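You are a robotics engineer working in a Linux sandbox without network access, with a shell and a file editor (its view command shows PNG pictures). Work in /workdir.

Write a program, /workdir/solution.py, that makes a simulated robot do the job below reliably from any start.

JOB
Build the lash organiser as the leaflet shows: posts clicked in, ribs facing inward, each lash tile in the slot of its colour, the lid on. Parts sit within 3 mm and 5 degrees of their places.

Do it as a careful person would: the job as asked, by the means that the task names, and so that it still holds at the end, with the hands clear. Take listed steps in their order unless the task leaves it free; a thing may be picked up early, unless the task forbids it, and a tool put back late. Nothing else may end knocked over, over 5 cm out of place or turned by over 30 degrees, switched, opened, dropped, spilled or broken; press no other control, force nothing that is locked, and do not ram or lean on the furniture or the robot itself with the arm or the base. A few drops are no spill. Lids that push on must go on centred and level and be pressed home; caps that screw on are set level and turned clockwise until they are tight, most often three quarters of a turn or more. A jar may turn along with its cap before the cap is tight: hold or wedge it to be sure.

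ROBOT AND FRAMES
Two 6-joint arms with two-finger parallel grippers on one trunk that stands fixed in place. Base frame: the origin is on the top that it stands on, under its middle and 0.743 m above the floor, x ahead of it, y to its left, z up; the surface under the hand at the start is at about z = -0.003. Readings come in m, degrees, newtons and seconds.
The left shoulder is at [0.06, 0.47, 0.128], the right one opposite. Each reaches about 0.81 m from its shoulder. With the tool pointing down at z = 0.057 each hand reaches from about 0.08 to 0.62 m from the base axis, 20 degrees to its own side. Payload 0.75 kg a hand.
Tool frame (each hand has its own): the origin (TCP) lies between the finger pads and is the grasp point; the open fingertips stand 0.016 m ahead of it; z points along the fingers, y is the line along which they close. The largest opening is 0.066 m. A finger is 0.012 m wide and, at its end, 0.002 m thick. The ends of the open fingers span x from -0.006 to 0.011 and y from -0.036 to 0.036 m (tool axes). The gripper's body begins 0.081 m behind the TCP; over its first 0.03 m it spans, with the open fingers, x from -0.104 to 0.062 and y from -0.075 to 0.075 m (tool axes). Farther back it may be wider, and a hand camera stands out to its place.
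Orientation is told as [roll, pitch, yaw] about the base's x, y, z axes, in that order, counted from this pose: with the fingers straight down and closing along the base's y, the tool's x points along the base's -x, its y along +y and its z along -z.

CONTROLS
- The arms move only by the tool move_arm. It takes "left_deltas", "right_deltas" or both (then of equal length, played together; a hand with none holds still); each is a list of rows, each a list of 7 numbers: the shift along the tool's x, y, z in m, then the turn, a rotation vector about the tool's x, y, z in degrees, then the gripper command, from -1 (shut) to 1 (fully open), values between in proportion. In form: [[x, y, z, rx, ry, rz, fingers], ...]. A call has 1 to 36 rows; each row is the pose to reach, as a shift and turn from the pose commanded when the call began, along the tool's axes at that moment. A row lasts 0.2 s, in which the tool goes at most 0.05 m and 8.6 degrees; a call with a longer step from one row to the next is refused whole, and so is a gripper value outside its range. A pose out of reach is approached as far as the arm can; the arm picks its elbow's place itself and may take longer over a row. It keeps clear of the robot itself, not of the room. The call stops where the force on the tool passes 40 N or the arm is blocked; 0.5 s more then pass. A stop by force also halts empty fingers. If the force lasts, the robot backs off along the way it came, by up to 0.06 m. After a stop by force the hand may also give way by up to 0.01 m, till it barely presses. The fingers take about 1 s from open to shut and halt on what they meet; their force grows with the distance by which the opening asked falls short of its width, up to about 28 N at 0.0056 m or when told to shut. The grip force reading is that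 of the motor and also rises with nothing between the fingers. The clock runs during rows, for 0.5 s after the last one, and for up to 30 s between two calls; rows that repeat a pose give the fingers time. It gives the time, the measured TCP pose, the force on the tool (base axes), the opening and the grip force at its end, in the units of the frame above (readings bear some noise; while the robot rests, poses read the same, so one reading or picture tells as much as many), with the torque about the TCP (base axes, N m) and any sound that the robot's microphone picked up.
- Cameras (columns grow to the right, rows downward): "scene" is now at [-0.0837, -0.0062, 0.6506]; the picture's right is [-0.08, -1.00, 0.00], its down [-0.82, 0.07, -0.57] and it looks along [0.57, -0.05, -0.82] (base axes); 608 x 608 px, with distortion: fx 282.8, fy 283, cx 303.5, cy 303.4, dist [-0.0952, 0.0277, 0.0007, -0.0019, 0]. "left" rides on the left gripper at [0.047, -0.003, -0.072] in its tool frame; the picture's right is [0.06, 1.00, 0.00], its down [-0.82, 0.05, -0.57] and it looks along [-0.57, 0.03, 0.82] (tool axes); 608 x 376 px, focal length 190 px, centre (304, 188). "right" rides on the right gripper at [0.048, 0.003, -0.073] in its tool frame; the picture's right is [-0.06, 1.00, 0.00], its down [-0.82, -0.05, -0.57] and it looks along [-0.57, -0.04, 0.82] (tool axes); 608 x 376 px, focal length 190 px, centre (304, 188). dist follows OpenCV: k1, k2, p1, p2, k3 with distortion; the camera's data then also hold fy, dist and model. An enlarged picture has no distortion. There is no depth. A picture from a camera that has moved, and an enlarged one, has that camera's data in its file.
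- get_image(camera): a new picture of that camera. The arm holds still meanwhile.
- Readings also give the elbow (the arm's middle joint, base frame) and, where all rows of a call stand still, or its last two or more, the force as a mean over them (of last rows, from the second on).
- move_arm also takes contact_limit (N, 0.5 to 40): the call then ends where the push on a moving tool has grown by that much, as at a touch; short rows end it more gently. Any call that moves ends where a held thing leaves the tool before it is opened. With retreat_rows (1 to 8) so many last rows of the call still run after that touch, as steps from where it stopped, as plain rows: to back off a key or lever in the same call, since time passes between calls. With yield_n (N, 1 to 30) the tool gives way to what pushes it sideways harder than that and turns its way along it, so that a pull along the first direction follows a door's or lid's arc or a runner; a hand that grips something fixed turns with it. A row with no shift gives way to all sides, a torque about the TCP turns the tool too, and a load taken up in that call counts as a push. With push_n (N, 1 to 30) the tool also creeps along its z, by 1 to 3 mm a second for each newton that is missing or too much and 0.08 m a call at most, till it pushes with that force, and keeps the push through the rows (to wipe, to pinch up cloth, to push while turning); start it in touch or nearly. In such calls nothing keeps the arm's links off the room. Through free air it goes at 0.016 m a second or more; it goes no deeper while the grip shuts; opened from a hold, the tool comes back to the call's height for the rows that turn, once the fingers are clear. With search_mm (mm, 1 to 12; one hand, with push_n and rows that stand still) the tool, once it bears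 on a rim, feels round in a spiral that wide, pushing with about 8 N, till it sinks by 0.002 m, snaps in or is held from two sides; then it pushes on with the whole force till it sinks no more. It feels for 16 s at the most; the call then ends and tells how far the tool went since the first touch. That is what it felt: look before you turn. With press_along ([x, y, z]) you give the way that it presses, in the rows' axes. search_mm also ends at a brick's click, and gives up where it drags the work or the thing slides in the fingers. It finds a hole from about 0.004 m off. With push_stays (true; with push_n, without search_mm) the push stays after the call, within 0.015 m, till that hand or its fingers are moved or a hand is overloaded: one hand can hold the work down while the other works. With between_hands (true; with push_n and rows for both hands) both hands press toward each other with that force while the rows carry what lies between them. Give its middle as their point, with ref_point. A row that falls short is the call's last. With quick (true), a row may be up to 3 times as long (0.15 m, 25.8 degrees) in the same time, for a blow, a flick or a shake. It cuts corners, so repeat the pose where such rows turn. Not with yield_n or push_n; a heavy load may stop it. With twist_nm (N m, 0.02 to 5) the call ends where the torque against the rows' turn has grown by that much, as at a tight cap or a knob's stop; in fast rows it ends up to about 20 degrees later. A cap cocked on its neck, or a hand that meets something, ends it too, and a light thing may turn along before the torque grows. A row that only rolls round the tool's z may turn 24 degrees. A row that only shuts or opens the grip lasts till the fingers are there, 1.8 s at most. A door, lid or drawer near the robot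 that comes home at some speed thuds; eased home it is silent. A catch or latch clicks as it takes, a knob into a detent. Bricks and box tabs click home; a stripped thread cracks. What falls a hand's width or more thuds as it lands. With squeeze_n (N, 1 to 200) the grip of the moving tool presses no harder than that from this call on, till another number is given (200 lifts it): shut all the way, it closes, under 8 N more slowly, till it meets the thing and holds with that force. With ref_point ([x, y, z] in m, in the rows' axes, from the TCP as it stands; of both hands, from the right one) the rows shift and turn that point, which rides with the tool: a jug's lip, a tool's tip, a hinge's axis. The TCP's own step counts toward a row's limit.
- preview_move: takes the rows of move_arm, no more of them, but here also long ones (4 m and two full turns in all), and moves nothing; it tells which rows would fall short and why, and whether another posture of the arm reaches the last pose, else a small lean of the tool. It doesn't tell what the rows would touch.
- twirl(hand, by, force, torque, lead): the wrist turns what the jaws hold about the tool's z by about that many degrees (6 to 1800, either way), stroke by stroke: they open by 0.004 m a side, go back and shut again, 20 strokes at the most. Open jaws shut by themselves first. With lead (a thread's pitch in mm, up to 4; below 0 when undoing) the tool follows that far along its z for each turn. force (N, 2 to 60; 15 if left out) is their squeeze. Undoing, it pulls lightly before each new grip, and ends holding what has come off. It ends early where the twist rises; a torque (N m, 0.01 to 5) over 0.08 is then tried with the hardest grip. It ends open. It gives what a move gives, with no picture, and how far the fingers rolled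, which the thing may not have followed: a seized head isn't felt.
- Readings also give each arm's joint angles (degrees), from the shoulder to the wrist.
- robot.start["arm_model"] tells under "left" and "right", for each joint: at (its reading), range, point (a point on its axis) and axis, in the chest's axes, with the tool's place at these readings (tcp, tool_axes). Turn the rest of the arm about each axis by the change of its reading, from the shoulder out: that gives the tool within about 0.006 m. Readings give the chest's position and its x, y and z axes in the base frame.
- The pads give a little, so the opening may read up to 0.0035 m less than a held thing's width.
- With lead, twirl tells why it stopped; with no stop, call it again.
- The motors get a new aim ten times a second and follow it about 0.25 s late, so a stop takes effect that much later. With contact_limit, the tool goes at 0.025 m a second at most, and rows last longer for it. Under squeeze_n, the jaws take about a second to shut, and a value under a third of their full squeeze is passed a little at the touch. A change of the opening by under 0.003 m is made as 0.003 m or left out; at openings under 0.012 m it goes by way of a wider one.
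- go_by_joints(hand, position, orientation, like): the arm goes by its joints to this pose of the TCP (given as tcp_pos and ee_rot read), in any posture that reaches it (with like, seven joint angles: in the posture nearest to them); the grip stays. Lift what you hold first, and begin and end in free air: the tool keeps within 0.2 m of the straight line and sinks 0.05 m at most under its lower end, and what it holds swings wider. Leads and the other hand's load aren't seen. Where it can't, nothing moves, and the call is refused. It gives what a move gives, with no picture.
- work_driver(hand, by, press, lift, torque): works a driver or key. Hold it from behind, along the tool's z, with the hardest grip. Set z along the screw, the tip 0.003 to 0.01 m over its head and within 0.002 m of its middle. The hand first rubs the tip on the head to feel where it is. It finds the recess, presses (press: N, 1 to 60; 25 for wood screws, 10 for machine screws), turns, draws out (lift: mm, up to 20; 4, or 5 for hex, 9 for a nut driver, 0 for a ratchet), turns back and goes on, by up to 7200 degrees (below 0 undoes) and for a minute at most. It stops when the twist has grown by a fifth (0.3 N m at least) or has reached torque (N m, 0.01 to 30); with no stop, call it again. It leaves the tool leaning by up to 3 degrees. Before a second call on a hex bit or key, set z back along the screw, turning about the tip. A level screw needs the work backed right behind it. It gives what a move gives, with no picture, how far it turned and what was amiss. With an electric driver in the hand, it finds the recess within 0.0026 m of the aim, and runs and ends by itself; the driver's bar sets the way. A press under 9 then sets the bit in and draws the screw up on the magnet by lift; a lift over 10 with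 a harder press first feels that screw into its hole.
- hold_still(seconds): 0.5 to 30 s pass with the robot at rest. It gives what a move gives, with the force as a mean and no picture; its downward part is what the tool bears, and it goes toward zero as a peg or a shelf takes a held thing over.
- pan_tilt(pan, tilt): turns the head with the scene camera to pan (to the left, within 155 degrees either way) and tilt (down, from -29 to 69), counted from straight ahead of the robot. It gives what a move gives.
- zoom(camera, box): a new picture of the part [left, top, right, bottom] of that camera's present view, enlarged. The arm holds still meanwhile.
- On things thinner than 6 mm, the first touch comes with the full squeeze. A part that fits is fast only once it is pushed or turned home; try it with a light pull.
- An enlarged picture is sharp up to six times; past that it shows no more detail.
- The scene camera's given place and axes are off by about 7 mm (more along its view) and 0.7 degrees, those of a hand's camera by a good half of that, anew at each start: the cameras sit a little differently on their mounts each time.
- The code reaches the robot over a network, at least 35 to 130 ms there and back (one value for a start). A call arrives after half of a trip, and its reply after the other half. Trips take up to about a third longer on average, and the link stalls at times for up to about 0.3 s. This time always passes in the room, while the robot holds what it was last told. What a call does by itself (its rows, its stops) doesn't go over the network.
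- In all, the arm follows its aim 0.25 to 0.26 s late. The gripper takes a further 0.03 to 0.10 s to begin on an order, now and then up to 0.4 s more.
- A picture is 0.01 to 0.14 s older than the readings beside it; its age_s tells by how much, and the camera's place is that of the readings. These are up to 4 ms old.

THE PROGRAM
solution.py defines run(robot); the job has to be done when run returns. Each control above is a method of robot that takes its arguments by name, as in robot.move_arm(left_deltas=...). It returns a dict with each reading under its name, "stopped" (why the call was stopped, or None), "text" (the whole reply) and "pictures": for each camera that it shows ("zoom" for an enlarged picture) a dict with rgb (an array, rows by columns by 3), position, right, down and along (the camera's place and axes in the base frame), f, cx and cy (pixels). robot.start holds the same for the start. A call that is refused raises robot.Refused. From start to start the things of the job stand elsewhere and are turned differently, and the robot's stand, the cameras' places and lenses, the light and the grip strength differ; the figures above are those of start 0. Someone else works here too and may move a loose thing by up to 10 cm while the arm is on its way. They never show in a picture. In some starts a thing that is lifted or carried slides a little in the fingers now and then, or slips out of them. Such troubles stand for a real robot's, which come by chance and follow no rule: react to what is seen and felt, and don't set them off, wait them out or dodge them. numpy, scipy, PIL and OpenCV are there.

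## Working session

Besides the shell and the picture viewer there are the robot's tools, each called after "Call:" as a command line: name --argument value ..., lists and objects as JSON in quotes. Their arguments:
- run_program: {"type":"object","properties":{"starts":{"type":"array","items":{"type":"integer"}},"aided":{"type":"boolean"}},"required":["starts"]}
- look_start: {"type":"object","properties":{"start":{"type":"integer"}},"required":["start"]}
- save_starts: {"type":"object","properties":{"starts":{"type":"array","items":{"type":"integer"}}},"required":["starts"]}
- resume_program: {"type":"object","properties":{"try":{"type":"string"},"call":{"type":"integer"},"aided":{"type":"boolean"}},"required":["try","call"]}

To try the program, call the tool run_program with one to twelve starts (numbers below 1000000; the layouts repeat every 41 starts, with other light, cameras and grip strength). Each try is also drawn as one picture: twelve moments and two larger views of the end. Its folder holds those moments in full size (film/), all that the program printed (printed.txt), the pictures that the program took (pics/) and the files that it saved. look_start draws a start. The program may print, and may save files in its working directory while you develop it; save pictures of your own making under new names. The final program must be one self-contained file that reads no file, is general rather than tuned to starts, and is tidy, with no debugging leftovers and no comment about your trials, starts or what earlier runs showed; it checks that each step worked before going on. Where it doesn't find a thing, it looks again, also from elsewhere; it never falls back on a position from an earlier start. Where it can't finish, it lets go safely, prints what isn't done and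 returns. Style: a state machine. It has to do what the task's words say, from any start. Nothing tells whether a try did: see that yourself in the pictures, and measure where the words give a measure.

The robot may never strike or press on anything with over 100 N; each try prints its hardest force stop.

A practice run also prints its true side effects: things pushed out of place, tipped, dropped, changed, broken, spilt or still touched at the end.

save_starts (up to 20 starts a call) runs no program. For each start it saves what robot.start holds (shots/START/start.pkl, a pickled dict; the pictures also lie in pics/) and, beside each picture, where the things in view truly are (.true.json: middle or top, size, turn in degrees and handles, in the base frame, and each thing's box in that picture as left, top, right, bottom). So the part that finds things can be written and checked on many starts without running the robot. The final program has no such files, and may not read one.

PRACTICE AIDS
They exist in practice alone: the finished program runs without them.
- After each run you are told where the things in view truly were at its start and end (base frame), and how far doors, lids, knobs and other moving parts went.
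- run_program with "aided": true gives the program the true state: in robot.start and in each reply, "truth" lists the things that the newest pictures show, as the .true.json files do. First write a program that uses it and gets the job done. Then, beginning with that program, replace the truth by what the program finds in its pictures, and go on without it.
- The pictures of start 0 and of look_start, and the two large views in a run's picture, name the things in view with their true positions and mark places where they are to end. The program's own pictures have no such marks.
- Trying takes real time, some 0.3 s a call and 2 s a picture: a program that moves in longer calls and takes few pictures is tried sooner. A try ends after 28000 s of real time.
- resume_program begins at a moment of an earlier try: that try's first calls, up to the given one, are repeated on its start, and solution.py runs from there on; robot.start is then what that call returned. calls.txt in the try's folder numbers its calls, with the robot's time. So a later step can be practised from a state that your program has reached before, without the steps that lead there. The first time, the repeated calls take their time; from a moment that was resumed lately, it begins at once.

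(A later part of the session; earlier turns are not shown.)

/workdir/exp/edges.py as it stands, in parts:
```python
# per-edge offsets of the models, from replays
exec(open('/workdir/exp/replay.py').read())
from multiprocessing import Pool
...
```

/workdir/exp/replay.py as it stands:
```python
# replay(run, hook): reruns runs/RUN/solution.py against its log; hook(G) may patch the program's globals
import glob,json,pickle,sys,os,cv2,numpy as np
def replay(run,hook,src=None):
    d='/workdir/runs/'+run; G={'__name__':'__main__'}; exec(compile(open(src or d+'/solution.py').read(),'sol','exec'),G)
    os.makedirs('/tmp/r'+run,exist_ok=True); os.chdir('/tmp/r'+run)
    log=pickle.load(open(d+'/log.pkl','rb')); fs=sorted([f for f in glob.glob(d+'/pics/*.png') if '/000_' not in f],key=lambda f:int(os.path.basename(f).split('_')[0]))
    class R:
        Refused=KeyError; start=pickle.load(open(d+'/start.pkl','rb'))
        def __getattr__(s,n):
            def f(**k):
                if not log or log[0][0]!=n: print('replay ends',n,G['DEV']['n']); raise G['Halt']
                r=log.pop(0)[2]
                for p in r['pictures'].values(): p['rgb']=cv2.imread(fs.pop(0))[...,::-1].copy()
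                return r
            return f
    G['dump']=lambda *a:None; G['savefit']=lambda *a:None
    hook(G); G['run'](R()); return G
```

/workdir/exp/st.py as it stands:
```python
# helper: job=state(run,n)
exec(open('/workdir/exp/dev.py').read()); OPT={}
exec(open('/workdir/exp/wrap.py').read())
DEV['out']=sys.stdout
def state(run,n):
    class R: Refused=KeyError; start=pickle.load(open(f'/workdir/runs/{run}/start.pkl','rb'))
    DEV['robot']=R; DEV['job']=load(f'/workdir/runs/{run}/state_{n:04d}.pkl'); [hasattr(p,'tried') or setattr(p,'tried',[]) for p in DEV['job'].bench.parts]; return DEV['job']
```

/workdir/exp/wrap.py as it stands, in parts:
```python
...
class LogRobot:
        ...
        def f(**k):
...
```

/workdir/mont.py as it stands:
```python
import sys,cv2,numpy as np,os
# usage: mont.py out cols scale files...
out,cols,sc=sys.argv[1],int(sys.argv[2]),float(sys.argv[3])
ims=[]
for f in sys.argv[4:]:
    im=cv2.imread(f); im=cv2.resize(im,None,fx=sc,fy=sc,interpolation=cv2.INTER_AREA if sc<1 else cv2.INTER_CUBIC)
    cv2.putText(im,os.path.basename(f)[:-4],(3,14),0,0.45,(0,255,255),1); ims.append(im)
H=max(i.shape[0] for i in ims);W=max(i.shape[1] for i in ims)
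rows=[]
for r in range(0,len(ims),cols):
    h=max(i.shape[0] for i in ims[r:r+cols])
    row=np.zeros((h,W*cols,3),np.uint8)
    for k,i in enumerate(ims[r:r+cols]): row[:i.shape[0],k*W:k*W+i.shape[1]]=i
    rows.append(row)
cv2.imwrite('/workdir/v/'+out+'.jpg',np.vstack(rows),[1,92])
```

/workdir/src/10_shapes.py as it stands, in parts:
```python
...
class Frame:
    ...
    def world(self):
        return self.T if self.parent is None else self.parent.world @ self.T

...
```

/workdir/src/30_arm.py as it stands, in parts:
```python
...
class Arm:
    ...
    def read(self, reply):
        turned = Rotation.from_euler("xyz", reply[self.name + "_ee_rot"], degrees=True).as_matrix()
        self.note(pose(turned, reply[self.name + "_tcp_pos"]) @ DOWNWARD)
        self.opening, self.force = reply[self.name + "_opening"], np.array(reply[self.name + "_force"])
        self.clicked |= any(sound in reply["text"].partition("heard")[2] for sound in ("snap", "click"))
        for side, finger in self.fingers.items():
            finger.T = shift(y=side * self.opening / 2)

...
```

Call:
run_program --starts '[51,57,44,47,49,52,53,54,55,58,59,60]' --aided true

```text
start 51: the program ran to its end; ended at 365 s after 199 calls; force stops 0; side effects: none; picture: runs/018_start51/film.png
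truly, at the start (base frame, m): organiser foot middle [0.273, -0.047, 0.007], turned -3.0 degrees; ribbed side panel middle [0.328, -0.292, 0.021], turned -90.0 degrees; end panel middle [0.242, -0.35, 0.021], turned -90.0 degrees; ribbed side panel middle [0.284, -0.292, 0.021], turned -90.0 degrees; end panel middle [0.242, -0.234, 0.021], turned -90.0 degrees; white lash tile middle [0.378, 0.297, 0.032], turned 1.0 degrees; yellow lash tile middle [0.379, 0.225, 0.032], turned 1.0 degrees; orange lash tile middle [0.376, 0.369, 0.032], turned 1.0 degrees; red lash tile middle [0.38, 0.201, 0.032], turned 1.0 degrees; pink lash tile middle [0.377, 0.321, 0.032], turned 1.0 degrees; purple lash tile middle [0.375, 0.393, 0.032], turned 1.0 degrees; blue lash tile middle [0.379, 0.249, 0.032], turned 1.0 degrees; teal lash tile middle [0.377, 0.345, 0.032], turned 1.0 degrees; green lash tile middle [0.378, 0.273, 0.032], turned 1.0 degrees; organiser lid middle [0.418, -0.293, 0.018], turned -90.0 degrees; corner post middle [0.211, 0.274, 0.009], turned 36.0 degrees
truly, at the end (base frame, m): organiser foot middle [0.273, -0.047, 0.007], turned -3.0 degrees; ribbed side panel middle [0.328, -0.292, 0.021], turned -90.0 degrees; end panel middle [0.242, -0.35, 0.021], turned -90.0 degrees; ribbed side panel middle [0.284, -0.292, 0.021], turned -90.0 degrees; end panel middle [0.242, -0.234, 0.021], turned -90.0 degrees; white lash tile middle [0.378, 0.297, 0.032], turned 1.0 degrees; yellow lash tile middle [0.379, 0.225, 0.032], turned 1.0 degrees; orange lash tile middle [0.376, 0.369, 0.032], turned 1.0 degrees; red lash tile middle [0.38, 0.201, 0.032], turned 1.0 degrees; pink lash tile middle [0.377, 0.321, 0.032], turned 1.0 degrees; purple lash tile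 middle [0.375, 0.393, 0.032], turned 1.0 degrees; blue lash tile middle [0.379, 0.249, 0.032], turned 1.0 degrees; teal lash tile middle [0.377, 0.345, 0.032], turned 1.0 degrees; green lash tile middle [0.378, 0.273, 0.032], turned 1.0 degrees; organiser lid middle [0.418, -0.293, 0.018], turned -90.0 degrees; corner post middle [0.168, -0.086, 0.045], turned -93.0 degrees
choose: there is no way to take the post
choose: there is no way to take the post
choose: there is no way to take the post
choose: there is no way to take the post
choose: there is no way to take the post
choose: there is no way to take the post
choose: there is no way to take the post
choose: there is no way to take the post
Not put in: post, side panel, side panel, end panel, end panel, white tile, yellow tile, orange tile, red tile, pink tile, purple tile, blue tile, teal tile, green tile, lid
seated 3 calls 199 real 576

start 57: the program ran to its end; ended at 1222 s after 787 calls; force stops 0; side effects: none; picture: runs/018_start57/film.png
truly, at the start (base frame, m): organiser foot middle [0.274, 0.001, 0.005], turned -104.0 degrees; ribbed side panel middle [0.31, -0.291, 0.019], turned -89.0 degrees; end panel middle [0.224, -0.35, 0.019], turned -89.0 degrees; ribbed side panel middle [0.266, -0.292, 0.019], turned -89.0 degrees; end panel middle [0.223, -0.234, 0.019], turned -89.0 degrees; white lash tile middle [0.372, 0.289, 0.03], turned 1.0 degrees; yellow lash tile middle [0.372, 0.217, 0.03], turned 1.0 degrees; orange lash tile middle [0.371, 0.361, 0.03], turned 1.0 degrees; red lash tile middle [0.373, 0.193, 0.03], turned 1.0 degrees; pink lash tile middle [0.371, 0.313, 0.03], turned 1.0 degrees; purple lash tile middle [0.371, 0.385, 0.03], turned 1.0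 degrees; blue lash tile middle [0.372, 0.241, 0.03], turned 1.0 degrees; teal lash tile middle [0.371, 0.337, 0.03], turned 1.0 degrees; green lash tile middle [0.372, 0.265, 0.03], turned 1.0 degrees; organiser lid middle [0.4, -0.291, 0.016], turned -89.0 degrees; corner post middle [0.07, 0.247, 0.001], turned 118.0 degrees
truly, at the end (base frame, m): organiser foot middle [0.274, 0.0, 0.005], turned -164.0 degrees; ribbed side panel middle [0.262, 0.041, 0.029], turned -164.0 degrees; end panel middle [0.178, -0.034, 0.029], turned 106.0 degrees; ribbed side panel middle [0.289, -0.051, 0.029], turned 16.0 degrees; end panel middle [0.373, 0.024, 0.029], turned 107.0 degrees; white lash tile middle [0.353, 0.017, 0.04], turned -74.0 degrees; yellow lash tile middle [0.334, 0.011, 0.04], turned 106.0 degrees; orange lash tile middle [0.314, 0.006, 0.04], turned -74.0 degrees; red lash tile middle [0.295, 0.001, 0.04], turned 106.0 degrees; pink lash tile middle [0.276, -0.005, 0.04], turned -74.0 degrees; purple lash tile middle [0.257, -0.01, 0.04], turned -74.0 degrees; blue lash tile middle [0.237, -0.018, 0.04], turned -74.0 degrees; teal lash tile middle [0.218, -0.021, 0.04], turned -74.0 degrees; green lash tile middle [0.199, -0.029, 0.04], turned -74.0 degrees; organiser lid middle [0.275, -0.005, 0.086], turned 16.0 degrees; corner post middle [0.36, 0.072, 0.043], turned -163.0 degrees
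The organiser is built.
seated 18 calls 787 real 2088

start 44: the program ran to its end; ended at 2074 s after 1043 calls; force stops 0; side effects: none; picture: runs/018_start44/film.png
truly, at the start (base frame, m): organiser foot middle [0.275, -0.064, 0.005], turned -27.0 degrees; ribbed side panel middle [0.351, -0.354, 0.019], turned -87.0 degrees; end panel middle [0.268, -0.417, 0.019], turned -87.0 degrees; ribbed side panel middle [0.307, -0.356, 0.019], turned -87.0 degrees; end panel middle [0.261, -0.301, 0.019], turned -87.0 degrees; white lash tile middle [0.352, 0.245, 0.03], turned 7.0 degrees; yellow lash tile middle [0.36, 0.173, 0.03], turned 7.0 degrees; orange lash tile middle [0.343, 0.316, 0.03], turned 7.0 degrees; red lash tile middle [0.363, 0.15, 0.03], turned 7.0 degrees; pink lash tile middle [0.349, 0.269, 0.03], turned 7.0 degrees; purple lash tile middle [0.341, 0.34, 0.03], turned 7.0 degrees; blue lash tile middle [0.357, 0.197, 0.03], turned 7.0 degrees; teal lash tile middle [0.346, 0.293, 0.03], turned 7.0 degrees; green lash tile middle [0.355, 0.221, 0.03], turned 7.0 degrees; organiser lid middle [0.44, -0.348, 0.016], turned -87.0 degrees; corner post middle [0.082, 0.127, 0.001], turned -68.0 degrees
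truly, at the end (base frame, m): organiser foot middle [0.244, -0.06, 0.005], turned -13.0 degrees; ribbed side panel middle [0.235, -0.102, 0.029], turned -13.0 degrees; end panel middle [0.08, -0.205, 0.037], turned 0.0 degrees; ribbed side panel middle [0.256, -0.008, 0.029], turned 168.0 degrees; end panel middle [0.344, -0.078, 0.029], turned 77.0 degrees; white lash tile middle [0.352, 0.245, 0.03], turned 7.0 degrees; yellow lash tile middle [0.36, 0.173, 0.03], turned 7.0 degrees; orange lash tile middle [0.343, 0.316, 0.03], turned 7.0 degrees; red lash tile middle [0.363, 0.15, 0.03], turned 7.0 degrees; pink lash tile middle [0.349, 0.269, 0.03], turned 7.0 degrees; purple lash tile middle [0.341, 0.34, 0.03], turned 7.0 degrees; blue lash tile middle [0.357, 0.197, 0.03], turned 7.0 degrees; teal lash tile middle [0.346, 0.293, 0.03], turned 7.0 degrees; green lash tile middle [0.355, 0.221, 0.03], turned 7.0 degrees; organiser lid middle [0.44, -0.348, 0.016], turned -87.0 degrees; corner post middle [0.157, 0.016, 0.042], turned -12.0 degrees
hand_over: no grip on the end panel suits its seat
hand_over: no grip on the end panel suits its seat
hand_over: no grip on the end panel suits its seat
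pick: the fingers did not get hold
hand_over: no grip on the end panel suits its seat
hand_over: no grip on the end panel suits its seat
hand_over: no grip on the end panel suits its seat
hand_over: no grip on the end panel suits its seat
Not put in: end panel, white tile, yellow tile, orange tile, red tile, pink tile, purple tile, blue tile, teal tile, green tile, lid
seated 7 calls 1043 real 3222

start 47: the program ran to its end; ended at 1554 s after 933 calls; force stops 0; side effects: none; picture: runs/018_start47/film.png
truly, at the start (base frame, m): organiser foot middle [0.276, -0.064, 0.012], turned 166.0 degrees; ribbed side panel middle [0.302, -0.353, 0.026], turned -91.0 degrees; end panel middle [0.215, -0.409, 0.026], turned -91.0 degrees; ribbed side panel middle [0.258, -0.352, 0.026], turned -91.0 degrees; end panel middle [0.217, -0.293, 0.026], turned -91.0 degrees; white lash tile middle [0.368, 0.237, 0.037], turned -1.0 degrees; yellow lash tile middle [0.367, 0.165, 0.037], turned -1.0 degrees; orange lash tile middle [0.368, 0.309, 0.037], turned -1.0 degrees; red lash tile middle [0.367, 0.141, 0.037], turned -1.0 degrees; pink lash tile middle [0.368, 0.261, 0.037], turned -1.0 degrees; purple lash tile middle [0.369, 0.333, 0.037], turned -1.0 degrees; blue lash tile middle [0.367, 0.189, 0.037], turned -1.0 degrees; teal lash tile middle [0.368, 0.285, 0.037], turned -1.0 degrees; green lash tile middle [0.367, 0.213, 0.037], turned -1.0 degrees; organiser lid middle [0.392, -0.354, 0.023], turned -91.0 degrees; corner post middle [0.153, 0.125, 0.008], turned 72.0 degrees
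truly, at the end (base frame, m): organiser foot middle [0.294, -0.036, 0.012], turned -176.0 degrees; ribbed side panel middle [0.291, 0.007, 0.036], turned -176.0 degrees; end panel middle [0.193, -0.049, 0.036], turned 94.0 degrees; ribbed side panel middle [0.299, -0.089, 0.036], turned 5.0 degrees; end panel middle [0.396, -0.034, 0.036], turned 95.0 degrees; white lash tile middle [0.374, -0.034, 0.047], turned -86.0 degrees; yellow lash tile middle [0.354, -0.036, 0.047], turned 94.0 degrees; orange lash tile middle [0.334, -0.037, 0.047], turned -86.0 degrees; red lash tile middle [0.314, -0.039, 0.047], turned -86.0 degrees; pink lash tile middle [0.294, -0.04, 0.047], turned -86.0 degrees; purple lash tile middle [0.275, -0.042, 0.047], turned -85.0 degrees; blue lash tile middle [0.254, -0.043, 0.047], turned 94.0 degrees; teal lash tile middle [0.235, -0.044, 0.047], turned -86.0 degrees; green lash tile middle [0.215, -0.049, 0.047], turned 94.0 degrees; organiser lid middle [0.294, -0.042, 0.092], turned 4.0 degrees; corner post middle [0.197, -0.099, 0.049], turned -86.0 degrees
pick: the post is not where it was
pick: the fingers did not get hold
pick: the fingers did not get hold
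The organiser is built.
seated 18 calls 933 real 2621

start 49: the program ran to its end; ended at 1212 s after 774 calls; force stops 0; side effects: none; picture: runs/018_start49/film.png
truly, at the start (base frame, m): organiser foot middle [0.346, -0.084, 0.004], turned -54.0 degrees; ribbed side panel middle [0.333, -0.381, 0.018], turned -92.0 degrees; end panel middle [0.244, -0.436, 0.018], turned -92.0 degrees; ribbed side panel middle [0.289, -0.38, 0.018], turned -92.0 degrees; end panel middle [0.248, -0.32, 0.018], turned -92.0 degrees; white lash tile middle [0.418, 0.197, 0.029], turned -2.0 degrees; yellow lash tile middle [0.416, 0.125, 0.029], turned -2.0 degrees; orange lash tile middle [0.421, 0.268, 0.029], turned -2.0 degrees; red lash tile middle [0.415, 0.101, 0.029], turned -2.0 degrees; pink lash tile middle [0.419, 0.22, 0.029], turned -2.0 degrees; purple lash tile middle [0.422, 0.292, 0.029], turned -2.0 degrees; blue lash tile middle [0.417, 0.149, 0.029], turned -2.0 degrees; teal lash tile middle [0.42, 0.244, 0.029], turned -2.0 degrees; green lash tile middle [0.418, 0.173, 0.029], turned -2.0 degrees; organiser lid middle [0.422, -0.384, 0.015], turned -92.0 degrees; corner post middle [0.136, 0.105, 0.0], turned 106.0 degrees
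truly, at the end (base frame, m): organiser foot middle [0.246, -0.057, 0.004], turned -3.0 degrees; ribbed side panel middle [0.248, -0.003, 0.028], turned 177.0 degrees; end panel middle [0.144, -0.047, 0.028], turned -93.0 degrees; ribbed side panel middle [0.244, -0.099, 0.028], turned -3.0 degrees; end panel middle [0.348, -0.057, 0.028], turned 87.0 degrees; white lash tile middle [0.167, -0.048, 0.039], turned -93.0 degrees; yellow lash tile middle [0.187, -0.047, 0.039], turned -93.0 degrees; orange lash tile middle [0.207, -0.049, 0.039], turned -93.0 degrees; red lash tile middle [0.227, -0.051, 0.039], turned -93.0 degrees; pink lash tile middle [0.246, -0.05, 0.039], turned -93.0 degrees; purple lash tile middle [0.266, -0.051, 0.039], turned -93.0 degrees; blue lash tile middle [0.286, -0.052, 0.039], turned -93.0 degrees; teal lash tile middle [0.307, -0.053, 0.039], turned -93.0 degrees; green lash tile middle [0.326, -0.054, 0.039], turned -93.0 degrees; organiser lid middle [0.247, -0.051, 0.084], turned 177.0 degrees; corner post middle [0.142, -0.097, 0.041], turned -3.0 degrees
The organiser is built.
seated 18 calls 774 real 2090

start 52: the program ran to its end; ended at 1330 s after 819 calls; force stops 0; side effects: none; picture: runs/018_start52/film.png
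truly, at the start (base frame, m): organiser foot middle [0.347, -0.038, 0.01], turned -74.0 degrees; ribbed side panel middle [0.352, -0.331, 0.024], turned -89.0 degrees; end panel middle [0.266, -0.391, 0.024], turned -89.0 degrees; ribbed side panel middle [0.308, -0.332, 0.024], turned -89.0 degrees; end panel middle [0.264, -0.275, 0.024], turned -89.0 degrees; white lash tile middle [0.38, 0.255, 0.035], turned 4.0 degrees; yellow lash tile middle [0.385, 0.183, 0.035], turned 4.0 degrees; orange lash tile middle [0.375, 0.327, 0.035], turned 4.0 degrees; red lash tile middle [0.387, 0.159, 0.035], turned 4.0 degrees; pink lash tile middle [0.378, 0.279, 0.035], turned 4.0 degrees; purple lash tile middle [0.373, 0.351, 0.035], turned 4.0 degrees; blue lash tile middle [0.384, 0.207, 0.035], turned 4.0 degrees; teal lash tile middle [0.377, 0.303, 0.035], turned 4.0 degrees; green lash tile middle [0.382, 0.231, 0.035], turned 4.0 degrees; organiser lid middle [0.441, -0.33, 0.021], turned -89.0 degrees; corner post middle [0.182, 0.38, 0.006], turned 15.0 degrees
truly, at the end (base frame, m): organiser foot middle [0.26, -0.048, 0.01], turned -8.0 degrees; ribbed side panel middle [0.266, 0.005, 0.034], turned 172.0 degrees; end panel middle [0.16, -0.03, 0.034], turned 82.0 degrees; ribbed side panel middle [0.253, -0.09, 0.034], turned -8.0 degrees; end panel middle [0.362, -0.057, 0.034], turned 82.0 degrees; white lash tile middle [0.181, -0.032, 0.045], turned -98.0 degrees; yellow lash tile middle [0.201, -0.034, 0.045], turned 82.0 degrees; orange lash tile middle [0.221, -0.038, 0.045], turned -98.0 degrees; red lash tile middle [0.24, -0.039, 0.045], turned 82.0 degrees; pink lash tile middle [0.261, -0.042, 0.045], turned -98.0 degrees; purple lash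 tile middle [0.28, -0.044, 0.045], turned -97.0 degrees; blue lash tile middle [0.3, -0.047, 0.045], turned 82.0 degrees; teal lash tile middle [0.32, -0.05, 0.045], turned -98.0 degrees; green lash tile middle [0.339, -0.052, 0.045], turned 83.0 degrees; organiser lid middle [0.261, -0.043, 0.09], turned -8.0 degrees; corner post middle [0.166, 0.02, 0.048], turned -98.0 degrees
The organiser is built.
seated 18 calls 819 real 2331

start 53: the program ran to its end; ended at 1198 s after 776 calls; force stops 0; side effects: none; picture: runs/018_start53/film.png
truly, at the start (base frame, m): organiser foot middle [0.336, -0.035, 0.003], turned -99.0 degrees; ribbed side panel middle [0.348, -0.356, 0.017], turned -91.0 degrees; end panel middle [0.261, -0.412, 0.017], turned -91.0 degrees; ribbed side panel middle [0.304, -0.355, 0.017], turned -91.0 degrees; end panel middle [0.262, -0.296, 0.017], turned -91.0 degrees; white lash tile middle [0.396, 0.257, 0.028], turned 2.0 degrees; yellow lash tile middle [0.398, 0.185, 0.028], turned 2.0 degrees; orange lash tile middle [0.394, 0.328, 0.028], turned 2.0 degrees; red lash tile middle [0.399, 0.161, 0.028], turned 2.0 degrees; pink lash tile middle [0.395, 0.28, 0.028], turned 2.0 degrees; purple lash tile middle [0.393, 0.352, 0.028], turned 2.0 degrees; blue lash tile middle [0.398, 0.209, 0.028], turned 2.0 degrees; teal lash tile middle [0.395, 0.304, 0.028], turned 2.0 degrees; green lash tile middle [0.397, 0.233, 0.028], turned 2.0 degrees; organiser lid middle [0.438, -0.357, 0.014], turned -91.0 degrees; corner post middle [0.279, 0.149, 0.005], turned -12.0 degrees
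truly, at the end (base frame, m): organiser foot middle [0.249, -0.052, 0.003], turned -146.0 degrees; ribbed side panel middle [0.224, -0.016, 0.027], turned -146.0 degrees; end panel middle [0.167, -0.112, 0.027], turned -56.0 degrees; ribbed side panel middle [0.279, -0.095, 0.027], turned 34.0 degrees; end panel middle [0.336, 0.001, 0.027], turned 124.0 degrees; white lash tile middle [0.317, -0.009, 0.038], turned -56.0 degrees; yellow lash tile middle [0.301, -0.021, 0.038], turned 124.0 degrees; orange lash tile middle [0.285, -0.033, 0.038], turned -56.0 degrees; red lash tile middle [0.268, -0.043, 0.038], turned 124.0 degrees; pink lash tile middle [0.251, -0.054, 0.038], turned -56.0 degrees; purple lash tile middle [0.235, -0.066, 0.038], turned -56.0 degrees; blue lash tile middle [0.22, -0.079, 0.038], turned 124.0 degrees; teal lash tile middle [0.202, -0.089, 0.038], turned -56.0 degrees; green lash tile middle [0.186, -0.1, 0.038], turned -56.0 degrees; organiser lid middle [0.251, -0.056, 0.083], turned 34.0 degrees; corner post middle [0.308, 0.043, 0.041], turned 34.0 degrees
The organiser is built.
seated 18 calls 776 real 2059

start 54: the program ran to its end; ended at 1410 s after 864 calls; force stops 0; side effects: none; picture: runs/018_start54/film.png
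truly, at the start (base frame, m): organiser foot middle [0.319, -0.106, 0.012], turned 24.0 degrees; ribbed side panel middle [0.326, -0.394, 0.026], turned -95.0 degrees; end panel middle [0.235, -0.444, 0.026], turned -95.0 degrees; ribbed side panel middle [0.282, -0.39, 0.026], turned -95.0 degrees; end panel middle [0.245, -0.329, 0.026], turned -95.0 degrees; white lash tile middle [0.443, 0.179, 0.037], turned -5.0 degrees; yellow lash tile middle [0.436, 0.108, 0.037], turned -5.0 degrees; orange lash tile middle [0.449, 0.251, 0.037], turned -5.0 degrees; red lash tile middle [0.434, 0.084, 0.037], turned -5.0 degrees; pink lash tile middle [0.445, 0.203, 0.037], turned -5.0 degrees; purple lash tile middle [0.451, 0.275, 0.037], turned -5.0 degrees; blue lash tile middle [0.438, 0.131, 0.037], turned -5.0 degrees; teal lash tile middle [0.447, 0.227, 0.037], turned -5.0 degrees; green lash tile middle [0.44, 0.155, 0.037], turned -5.0 degrees; organiser lid middle [0.416, -0.402, 0.023], turned -95.0 degrees; corner post middle [0.294, 0.243, 0.014], turned 14.0 degrees
truly, at the end (base frame, m): organiser foot middle [0.319, -0.106, 0.012], turned 24.0 degrees; ribbed side panel middle [0.297, -0.057, 0.036], turned -156.0 degrees; end panel middle [0.224, -0.143, 0.036], turned 114.0 degrees; ribbed side panel middle [0.337, -0.145, 0.036], turned 24.0 degrees; end panel middle [0.409, -0.059, 0.036], turned 114.0 degrees; white lash tile middle [0.244, -0.135, 0.047], turned -66.0 degrees; yellow lash tile middle [0.262, -0.127, 0.047], turned -66.0 degrees; orange lash tile middle [0.279, -0.116, 0.047], turned -66.0 degrees; red lash tile middle [0.298, -0.109, 0.047], turned -66.0 degrees; pink lash tile middle [0.316, -0.101, 0.047], turned -66.0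 degrees; purple lash tile middle [0.335, -0.093, 0.047], turned -66.0 degrees; blue lash tile middle [0.353, -0.084, 0.047], turned -66.0 degrees; teal lash tile middle [0.371, -0.077, 0.047], turned -66.0 degrees; green lash tile middle [0.39, -0.067, 0.047], turned -66.0 degrees; organiser lid middle [0.316, -0.102, 0.092], turned 24.0 degrees; corner post middle [0.43, -0.105, 0.05], turned 114.0 degrees
pick: the fingers did not get hold
pick: the fingers did not get hold
pick: the fingers did not get hold
pick: the fingers did not get hold
The organiser is built.
seated 18 calls 864 real 2377

start 55: the program ran to its end; ended at 1234 s after 781 calls; force stops 0; side effects: none; picture: runs/018_start55/film.png
truly, at the start (base frame, m): organiser foot middle [0.295, 0.008, 0.006], turned 14.0 degrees; ribbed side panel middle [0.308, -0.297, 0.02], turned -88.0 degrees; end panel middle [0.224, -0.358, 0.02], turned -88.0 degrees; ribbed side panel middle [0.264, -0.299, 0.02], turned -88.0 degrees; end panel middle [0.219, -0.243, 0.02], turned -88.0 degrees; white lash tile middle [0.345, 0.304, 0.031], turned 3.0 degrees; yellow lash tile middle [0.349, 0.232, 0.031], turned 3.0 degrees; orange lash tile middle [0.341, 0.376, 0.031], turned 3.0 degrees; red lash tile middle [0.35, 0.208, 0.031], turned 3.0 degrees; pink lash tile middle [0.344, 0.328, 0.031], turned 3.0 degrees; purple lash tile middle [0.34, 0.4, 0.031], turned 3.0 degrees; blue lash tile middle [0.348, 0.256, 0.031], turned 3.0 degrees; teal lash tile middle [0.343, 0.352, 0.031], turned 3.0 degrees; green lash tile middle [0.346, 0.28, 0.031], turned 3.0 degrees; organiser lid middle [0.398, -0.293, 0.017], turned -88.0 degrees; corner post middle [0.004, 0.21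, 0.002], turned -111.0 degrees
truly, at the end (base frame, m): organiser foot middle [0.294, 0.0, 0.006], turned 12.0 degrees; ribbed side panel middle [0.283, 0.052, 0.03], turned -168.0 degrees; end panel middle [0.193, -0.017, 0.03], turned 102.0 degrees; ribbed side panel middle [0.304, -0.042, 0.03], turned 12.0 degrees; end panel middle [0.392, 0.026, 0.03], turned 102.0 degrees; white lash tile middle [0.214, -0.012, 0.041], turned -78.0 degrees; yellow lash tile middle [0.234, -0.009, 0.041], turned 102.0 degrees; orange lash tile middle [0.254, -0.003, 0.041], turned -78.0 degrees; red lash tile middle [0.273, 0.001, 0.041], turned 102.0 degrees; pink lash tile middle [0.293, 0.004, 0.041], turned -78.0 degrees; purple lash tile middle [0.313, 0.009, 0.041], turned -78.0 degrees; blue lash tile middle [0.332, 0.013, 0.041], turned 102.0 degrees; teal lash tile middle [0.352, 0.018, 0.041], turned -78.0 degrees; green lash tile middle [0.372, 0.022, 0.041], turned -78.0 degrees; organiser lid middle [0.293, 0.005, 0.087], turned 12.0 degrees; corner post middle [0.183, 0.032, 0.044], turned -168.0 degrees
The organiser is built.
seated 18 calls 781 real 2162

start 58: the program ran to its end; ended at 83 s after 60 calls; force stops 0; side effects: none; picture: runs/018_start58/film.png
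truly, at the start (base frame, m): organiser foot middle [0.346, -0.068, 0.003], turned 9.0 degrees; ribbed side panel middle [0.316, -0.393, 0.017], turned -94.0 degrees; end panel middle [0.226, -0.444, 0.017], turned -94.0 degrees; ribbed side panel middle [0.272, -0.389, 0.017], turned -94.0 degrees; end panel middle [0.234, -0.328, 0.017], turned -94.0 degrees; white lash tile middle [0.431, 0.217, 0.028], turned -7.0 degrees; yellow lash tile middle [0.422, 0.146, 0.028], turned -7.0 degrees; orange lash tile middle [0.439, 0.289, 0.028], turned -7.0 degrees; red lash tile middle [0.419, 0.122, 0.028], turned -7.0 degrees; pink lash tile middle [0.434, 0.241, 0.028], turned -7.0 degrees; purple lash tile middle [0.442, 0.313, 0.028], turned -7.0 degrees; blue lash tile middle [0.425, 0.17, 0.028], turned -7.0 degrees; teal lash tile middle [0.437, 0.265, 0.028], turned -7.0 degrees; green lash tile middle [0.428, 0.194, 0.028], turned -7.0 degrees; organiser lid middle [0.405, -0.399, 0.014], turned -94.0 degrees; corner post middle [0.198, 0.165, -0.001], turned 48.0 degrees
truly, at the end (base frame, m): organiser foot middle [0.346, -0.068, 0.003], turned 9.0 degrees; ribbed side panel middle [0.316, -0.393, 0.017], turned -94.0 degrees; end panel middle [0.226, -0.444, 0.017], turned -94.0 degrees; ribbed side panel middle [0.272, -0.389, 0.017], turned -94.0 degrees; end panel middle [0.234, -0.328, 0.017], turned -94.0 degrees; white lash tile middle [0.431, 0.217, 0.028], turned -7.0 degrees; yellow lash tile middle [0.422, 0.146, 0.028], turned -7.0 degrees; orange lash tile middle [0.439, 0.289, 0.028], turned -7.0 degrees; red lash tile middle [0.419, 0.122, 0.028], turned -7.0 degrees; pink lash tile middle [0.434, 0.241, 0.028], turned -7.0 degrees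; purple lash tile middle [0.442, 0.313, 0.028], turned -7.0 degrees; blue lash tile middle [0.425, 0.17, 0.028], turned -7.0 degrees; teal lash tile middle [0.437, 0.265, 0.028], turned -7.0 degrees; green lash tile middle [0.428, 0.194, 0.028], turned -7.0 degrees; organiser lid middle [0.405, -0.399, 0.014], turned -94.0 degrees; corner post middle [0.198, 0.165, -0.001], turned 48.0 degrees
search: out of the left arm's reach
search: out of the left arm's reach
search: out of the left arm's reach
search: out of the left arm's reach
search: out of the left arm's reach
search: out of the left arm's reach
search: out of the left arm's reach
search: out of the left arm's reach
Not put in: post, post, post, post, side panel, side panel, end panel, end panel, white tile, yellow tile, orange tile, red tile, pink tile, purple tile, blue tile, teal tile, green tile, lid
seated 0 calls 60 real 134

start 59: the program ran to its end; ended at 1265 s after 807 calls; force stops 0; side effects: none; picture: runs/018_start59/film.png
truly, at the start (base frame, m): organiser foot middle [0.344, -0.039, 0.011], turned 167.0 degrees; ribbed side panel middle [0.352, -0.343, 0.025], turned -88.0 degrees; end panel middle [0.268, -0.404, 0.025], turned -88.0 degrees; ribbed side panel middle [0.308, -0.345, 0.025], turned -88.0 degrees; end panel middle [0.264, -0.288, 0.025], turned -88.0 degrees; white lash tile middle [0.397, 0.252, 0.036], turned 2.0 degrees; yellow lash tile middle [0.399, 0.18, 0.036], turned 2.0 degrees; orange lash tile middle [0.394, 0.324, 0.036], turned 2.0 degrees; red lash tile middle [0.4, 0.156, 0.036], turned 2.0 degrees; pink lash tile middle [0.396, 0.276, 0.036], turned 2.0 degrees; purple lash tile middle [0.393, 0.348, 0.036], turned 2.0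 degrees; blue lash tile middle [0.398, 0.204, 0.036], turned 2.0 degrees; teal lash tile middle [0.395, 0.3, 0.036], turned 2.0 degrees; green lash tile middle [0.398, 0.228, 0.036], turned 2.0 degrees; organiser lid middle [0.442, -0.34, 0.022], turned -88.0 degrees; corner post middle [0.222, 0.258, 0.037], turned 45.0 degrees
truly, at the end (base frame, m): organiser foot middle [0.296, -0.009, 0.011], turned -178.0 degrees; ribbed side panel middle [0.298, -0.063, 0.035], turned 2.0 degrees; end panel middle [0.194, -0.017, 0.035], turned 92.0 degrees; ribbed side panel middle [0.295, 0.034, 0.035], turned -178.0 degrees; white lash tile middle [0.376, -0.012, 0.046], turned -88.0 degrees; yellow lash tile middle [0.356, -0.013, 0.046], turned -88.0 degrees; orange lash tile middle [0.336, -0.013, 0.046], turned -88.0 degrees; red lash tile middle [0.316, -0.014, 0.046], turned -88.0 degrees; pink lash tile middle [0.296, -0.014, 0.046], turned -88.0 degrees; purple lash tile middle [0.276, -0.016, 0.046], turned -88.0 degrees; blue lash tile middle [0.256, -0.016, 0.046], turned 92.0 degrees; teal lash tile middle [0.237, -0.017, 0.046], turned -88.0 degrees; green lash tile middle [0.217, -0.018, 0.046], turned -89.0 degrees; organiser lid middle [0.297, -0.014, 0.091], turned 1.0 degrees; corner post middle [0.399, -0.062, 0.048], turned -88.0 degrees; corner post middle [0.195, -0.067, 0.048], turned -88.0 degrees
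carry: the side panel has slipped out
The organiser is built.
seated 18 calls 807 real 2215

start 60: the program ran to its end; ended at 1373 s after 883 calls; force stops 0; side effects: none; picture: runs/018_start60/film.png
truly, at the start (base frame, m): organiser foot middle [0.326, 0.014, 0.006], turned -169.0 degrees; ribbed side panel middle [0.378, -0.3, 0.02], turned -86.0 degrees; end panel middle [0.296, -0.364, 0.02], turned -86.0 degrees; ribbed side panel middle [0.334, -0.303, 0.02], turned -86.0 degrees; end panel middle [0.288, -0.248, 0.02], turned -86.0 degrees; white lash tile middle [0.406, 0.283, 0.031], turned 4.0 degrees; yellow lash tile middle [0.411, 0.211, 0.031], turned 4.0 degrees; orange lash tile middle [0.401, 0.355, 0.031], turned 4.0 degrees; red lash tile middle [0.412, 0.187, 0.031], turned 4.0 degrees; pink lash tile middle [0.404, 0.307, 0.031], turned 4.0 degrees; purple lash tile middle [0.399, 0.379, 0.031], turned 4.0 degrees; blue lash tile middle [0.409, 0.235, 0.031], turned 4.0 degrees; teal lash tile middle [0.403, 0.331, 0.031], turned 4.0 degrees; green lash tile middle [0.407, 0.259, 0.031], turned 4.0 degrees; organiser lid middle [0.468, -0.294, 0.017], turned -86.0 degrees; corner post middle [0.203, 0.386, 0.002], turned -10.0 degrees
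truly, at the end (base frame, m): organiser foot middle [0.311, -0.011, 0.006], turned -173.0 degrees; ribbed side panel middle [0.306, 0.032, 0.03], turned -173.0 degrees; end panel middle [0.21, -0.028, 0.03], turned 97.0 degrees; ribbed side panel middle [0.317, -0.064, 0.03], turned 7.0 degrees; end panel middle [0.413, -0.004, 0.03], turned 97.0 degrees; white lash tile middle [0.391, -0.005, 0.041], turned -83.0 degrees; yellow lash tile middle [0.371, -0.009, 0.041], turned 97.0 degrees; orange lash tile middle [0.351, -0.01, 0.041], turned -83.0 degrees; red lash tile middle [0.331, -0.013, 0.041], turned 97.0 degrees; pink lash tile middle [0.311, -0.016, 0.041], turned -83.0 degrees; purple lash tile middle [0.291, -0.019, 0.041], turned -84.0 degrees; blue lash tile middle [0.272, -0.021, 0.041], turned -83.0 degrees; teal lash tile middle [0.252, -0.023, 0.041], turned -83.0 degrees; green lash tile middle [0.232, -0.024, 0.041], turned -83.0 degrees; organiser lid middle [0.312, -0.015, 0.086], turned 7.0 degrees; corner post middle [0.205, 0.021, 0.043], turned 7.0 degrees
choose: there is no way to take the post
pick: the fingers did not get hold
The organiser is built.
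seated 18 calls 883 real 2349
```

```bash
cd /workdir && ./sm 018 | cut -c1-420; ./lg 018_start58 0 36; python3 - <<'EOF'
exec(open('/workdir/exp/st.py').read())
import glob
for r in ('018_start51','018_start44'): print(sorted(int(f[-8:-4]) for f in glob.glob(f'/workdir/runs/{r}/state_*.pkl')))
EOF
```

```text
018_start44: [32]D [106]H [157]H [263]B [381]H [401]H [420]H [439]H [458]H [458]('no grip on the end panel suits its seat') [466]H [486]H [505]H [524]H [543]H [543]('no grip on the end panel suits its seat') [551]H [571]H [590]H [609]H [628]H [628]('no grip on the end panel suits its seat') [628]set_down [647]found [656]('the fingers did not get hold') [673]found [684]H [702]H [721]H [740]H [759]H [759]('no grip on t
018_start47: [32]D [61]H [104]('the post is not where it was') [119]found [131]H [182]H [238]H [407]('the fingers did not get hold') [423]found [433]('the fingers did not get hold') [449]found [460]H [480]H [930]finish 
018_start49: [33]D [52]D [772]finish 
018_start51: [44]H [95]H [167]('there is no way to take the post') [175]('there is no way to take the post') [179]('there is no way to take the post') [183]('there is no way to take the post') [187]('there is no way to take the post') [191]('there is no way to take the post') [195]('there is no way to take the post') [199]('there is no way to take the post') [199]finish 
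018_start52: [32]D [50]D [119]H [170]H [225]H [816]finish 
018_start53: [32]D [97]H [773]finish 
018_start54: [97]FLIP [137]H [306]('the fingers did not get hold') [322]found [332]('the fingers did not get hold') [348]found [358]('the fingers did not get hold') [374]found [384]('the fingers did not get hold') [400]found [412]H [861]finish 
018_start55: [32]D [177]H [778]finish 
018_start57: [32]D [53]D [119]H [199]H [784]finish 
018_start58: [32]("out of the left arm's reach") [36]("out of the left arm's reach") [40]("out of the left arm's reach") [44]("out of the left arm's reach") [48]("out of the left arm's reach") [52]("out of the left arm's reach") [56]("out of the left arm's reach") [60]("out of the left arm's reach") [60]finish 
018_start59: [32]D [94]H [178]H [231](right hand): the held thing left the tool [231]('the side panel has slipped out') [251]found [804]finish 
018_start60: [32]D [78]H [136]H [184]H [226]('there is no way to take the post') [244]('the fingers did not get hold') [260]found [293]B [880]finish 
[0] begin 
[2] survey 
[6] fit ok sup 0.7 sur 1.4 n 592 
[7] fit ok sup 0.8 sur 1.0 n 490 
[9] fit ok sup 0.9 sur 2.5 n 443 foot:0.9/443
[9] take_stock 
[10] fit ok sup 0.8 sur 6.1 n 2076 
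[11] fit ok sup 0.8 sur 3.1 n 1740 
[12] calibrate 
[15] fit ok sup 0.6 sur 1.7 n 396 :0.4/199
[15] fit ok sup 0.8 sur 3.6 n 609 foot:0.8/24
[15] fit ok sup 0.8 sur 2.7 n 1586 foot:0.8/40
[18] fit no sup 0.4 sur 0.6 n 439 :0.2/215
[18] fit ok sup 0.8 sur 2.7 n 454 foot:0.8/126
[18] fit ok sup 0.8 sur 1.7 n 1032 foot:0.8/146
[21] fit ok sup 0.9 sur 0.6 n 405 
[21] fit ok sup 0.7 sur 2.2 n 664 foot:0.7/76
[21] fit ok sup 0.8 sur 2.5 n 1181 foot:0.8/162
[25] fit ok sup 0.8 sur 1.8 n 428 
[25] fit ok sup 0.8 sur 3.5 n 463 foot:0.7/114
[25] fit ok sup 0.8 sur 2.4 n 774 foot:0.8/417
[28] fit ok sup 0.7 sur 1.1 n 452 
[28] fit ok sup 0.8 sur 2.6 n 408 foot:0.7/163
[28] fit ok sup 0.7 sur 2.8 n 965 foot:0.8/304
[31] fit ok sup 0.8 sur 0.8 n 438 
[31] fit ok sup 0.8 sur 2.5 n 804 foot:0.6/80
[31] fit ok sup 0.7 sur 2.2 n 1196 foot:0.7/253
[32] search 
[32] SETBACK Setback("out of the left arm's reach")
[32] recover 
[32] survey 
[33] fit ok sup 0.8 sur 2.2 n 857 foot:0.7/40
[34] fit ok sup 0.9 sur 1.3 n 748 foot:0.8/122
[36] fit ok sup 0.9 sur 0.7 n 434 foot:0.9/434
[36] search 
[36] SETBACK Setback("out of the left arm's reach")
[36] recover 
[36] survey 
[32, 83, 134, 167, 175, 179, 183, 187, 191, 195, 199]
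[32, 59, 96, 145, 199, 230, 295, 333, 370, 465, 550, 647, 673, 766, 863, 958]
```

```bash
cd /workdir && cat > /tmp/r58.py <<'EOF'
exec(open('/workdir/exp/replay.py').read())
def hook(G):
    B=G['Bench']; loc=B.locate
    def locate(s,thing,views,poses,doubt):
        r=loc(s,thing,views,poses,doubt)
        if thing.name=='post': print(r,[np.round(T[:3,3]*1000).tolist() for T in poses],np.round(thing.world[:3,3]*1000))
        return r
    B.locate=locate; G['OPT']['halt']='calibrate'
G=replay('018_start58',hook)
print([(p.name) for p in G['DEV']['job'].bench.parts if p.parent is None])
EOF
python3 /tmp/r58.py; ls runs/018_start58/pics | head -20 | tr '\n' ' '; python3 mont.py a 1 1 $(ls runs/018_start58/pics/*.png | grep -v /000_ | sed -n 7p)
```

```text
True [[207.0, 146.0, 3.0], [171.0, 180.0, 3.0], [253.0, 219.0, 3.0], [275.0, 263.0, 3.0], [264.0, 343.0, 5.0], [264.0, 343.0, 5.0], [264.0, 343.0, 5.0], [264.0, 343.0, 5.0], [264.0, 343.0, 5.0], [264.0, 343.0, 5.0]] [169. 184.   4.]
True [[253.0, 219.0, 3.0], [275.0, 263.0, 3.0], [263.0, 340.0, 3.0], [295.0, 376.0, 3.0], [264.0, 343.0, 5.0], [264.0, 343.0, 5.0], [264.0, 343.0, 5.0], [264.0, 343.0, 5.0], [264.0, 343.0, 5.0], [264.0, 343.0, 5.0]] [262. 342.   4.]
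True [[253.0, 219.0, 3.0], [275.0, 263.0, 3.0], [-43.0, 314.0, 3.0], [-71.0, 354.0, 3.0], [-60.0, 319.0, 5.0], [-60.0, 319.0, 5.0], [-60.0, 319.0, 5.0], [-60.0, 319.0, 5.0], [-60.0, 319.0, 5.0], [-60.0, 319.0, 5.0]] [254. 217.   3.]
False [[-43.0, 314.0, 3.0], [-71.0, 354.0, 3.0], [312.0, 371.0, 3.0], [360.0, 375.0, 3.0], [-60.0, 319.0, 5.0], [-60.0, 319.0, 5.0], [-60.0, 319.0, 5.0], [-60.0, 319.0, 5.0], [-60.0, 319.0, 5.0], [-60.0, 319.0, 5.0]] [-60. 319.  11.]
seated 0 calls 12 real 2
['post']
000_left.json 000_left.png 000_right.json 000_right.png 000_scene.json 000_scene.png 008_zoom.json 008_zoom.png 009_zoom.json 009_zoom.png 010_zoom.json 010_zoom.png 011_zoom.json 011_zoom.png 012_zoom.json 012_zoom.png 013_zoom.json 013_zoom.png 014_zoom.json 014_zoom.png 
```

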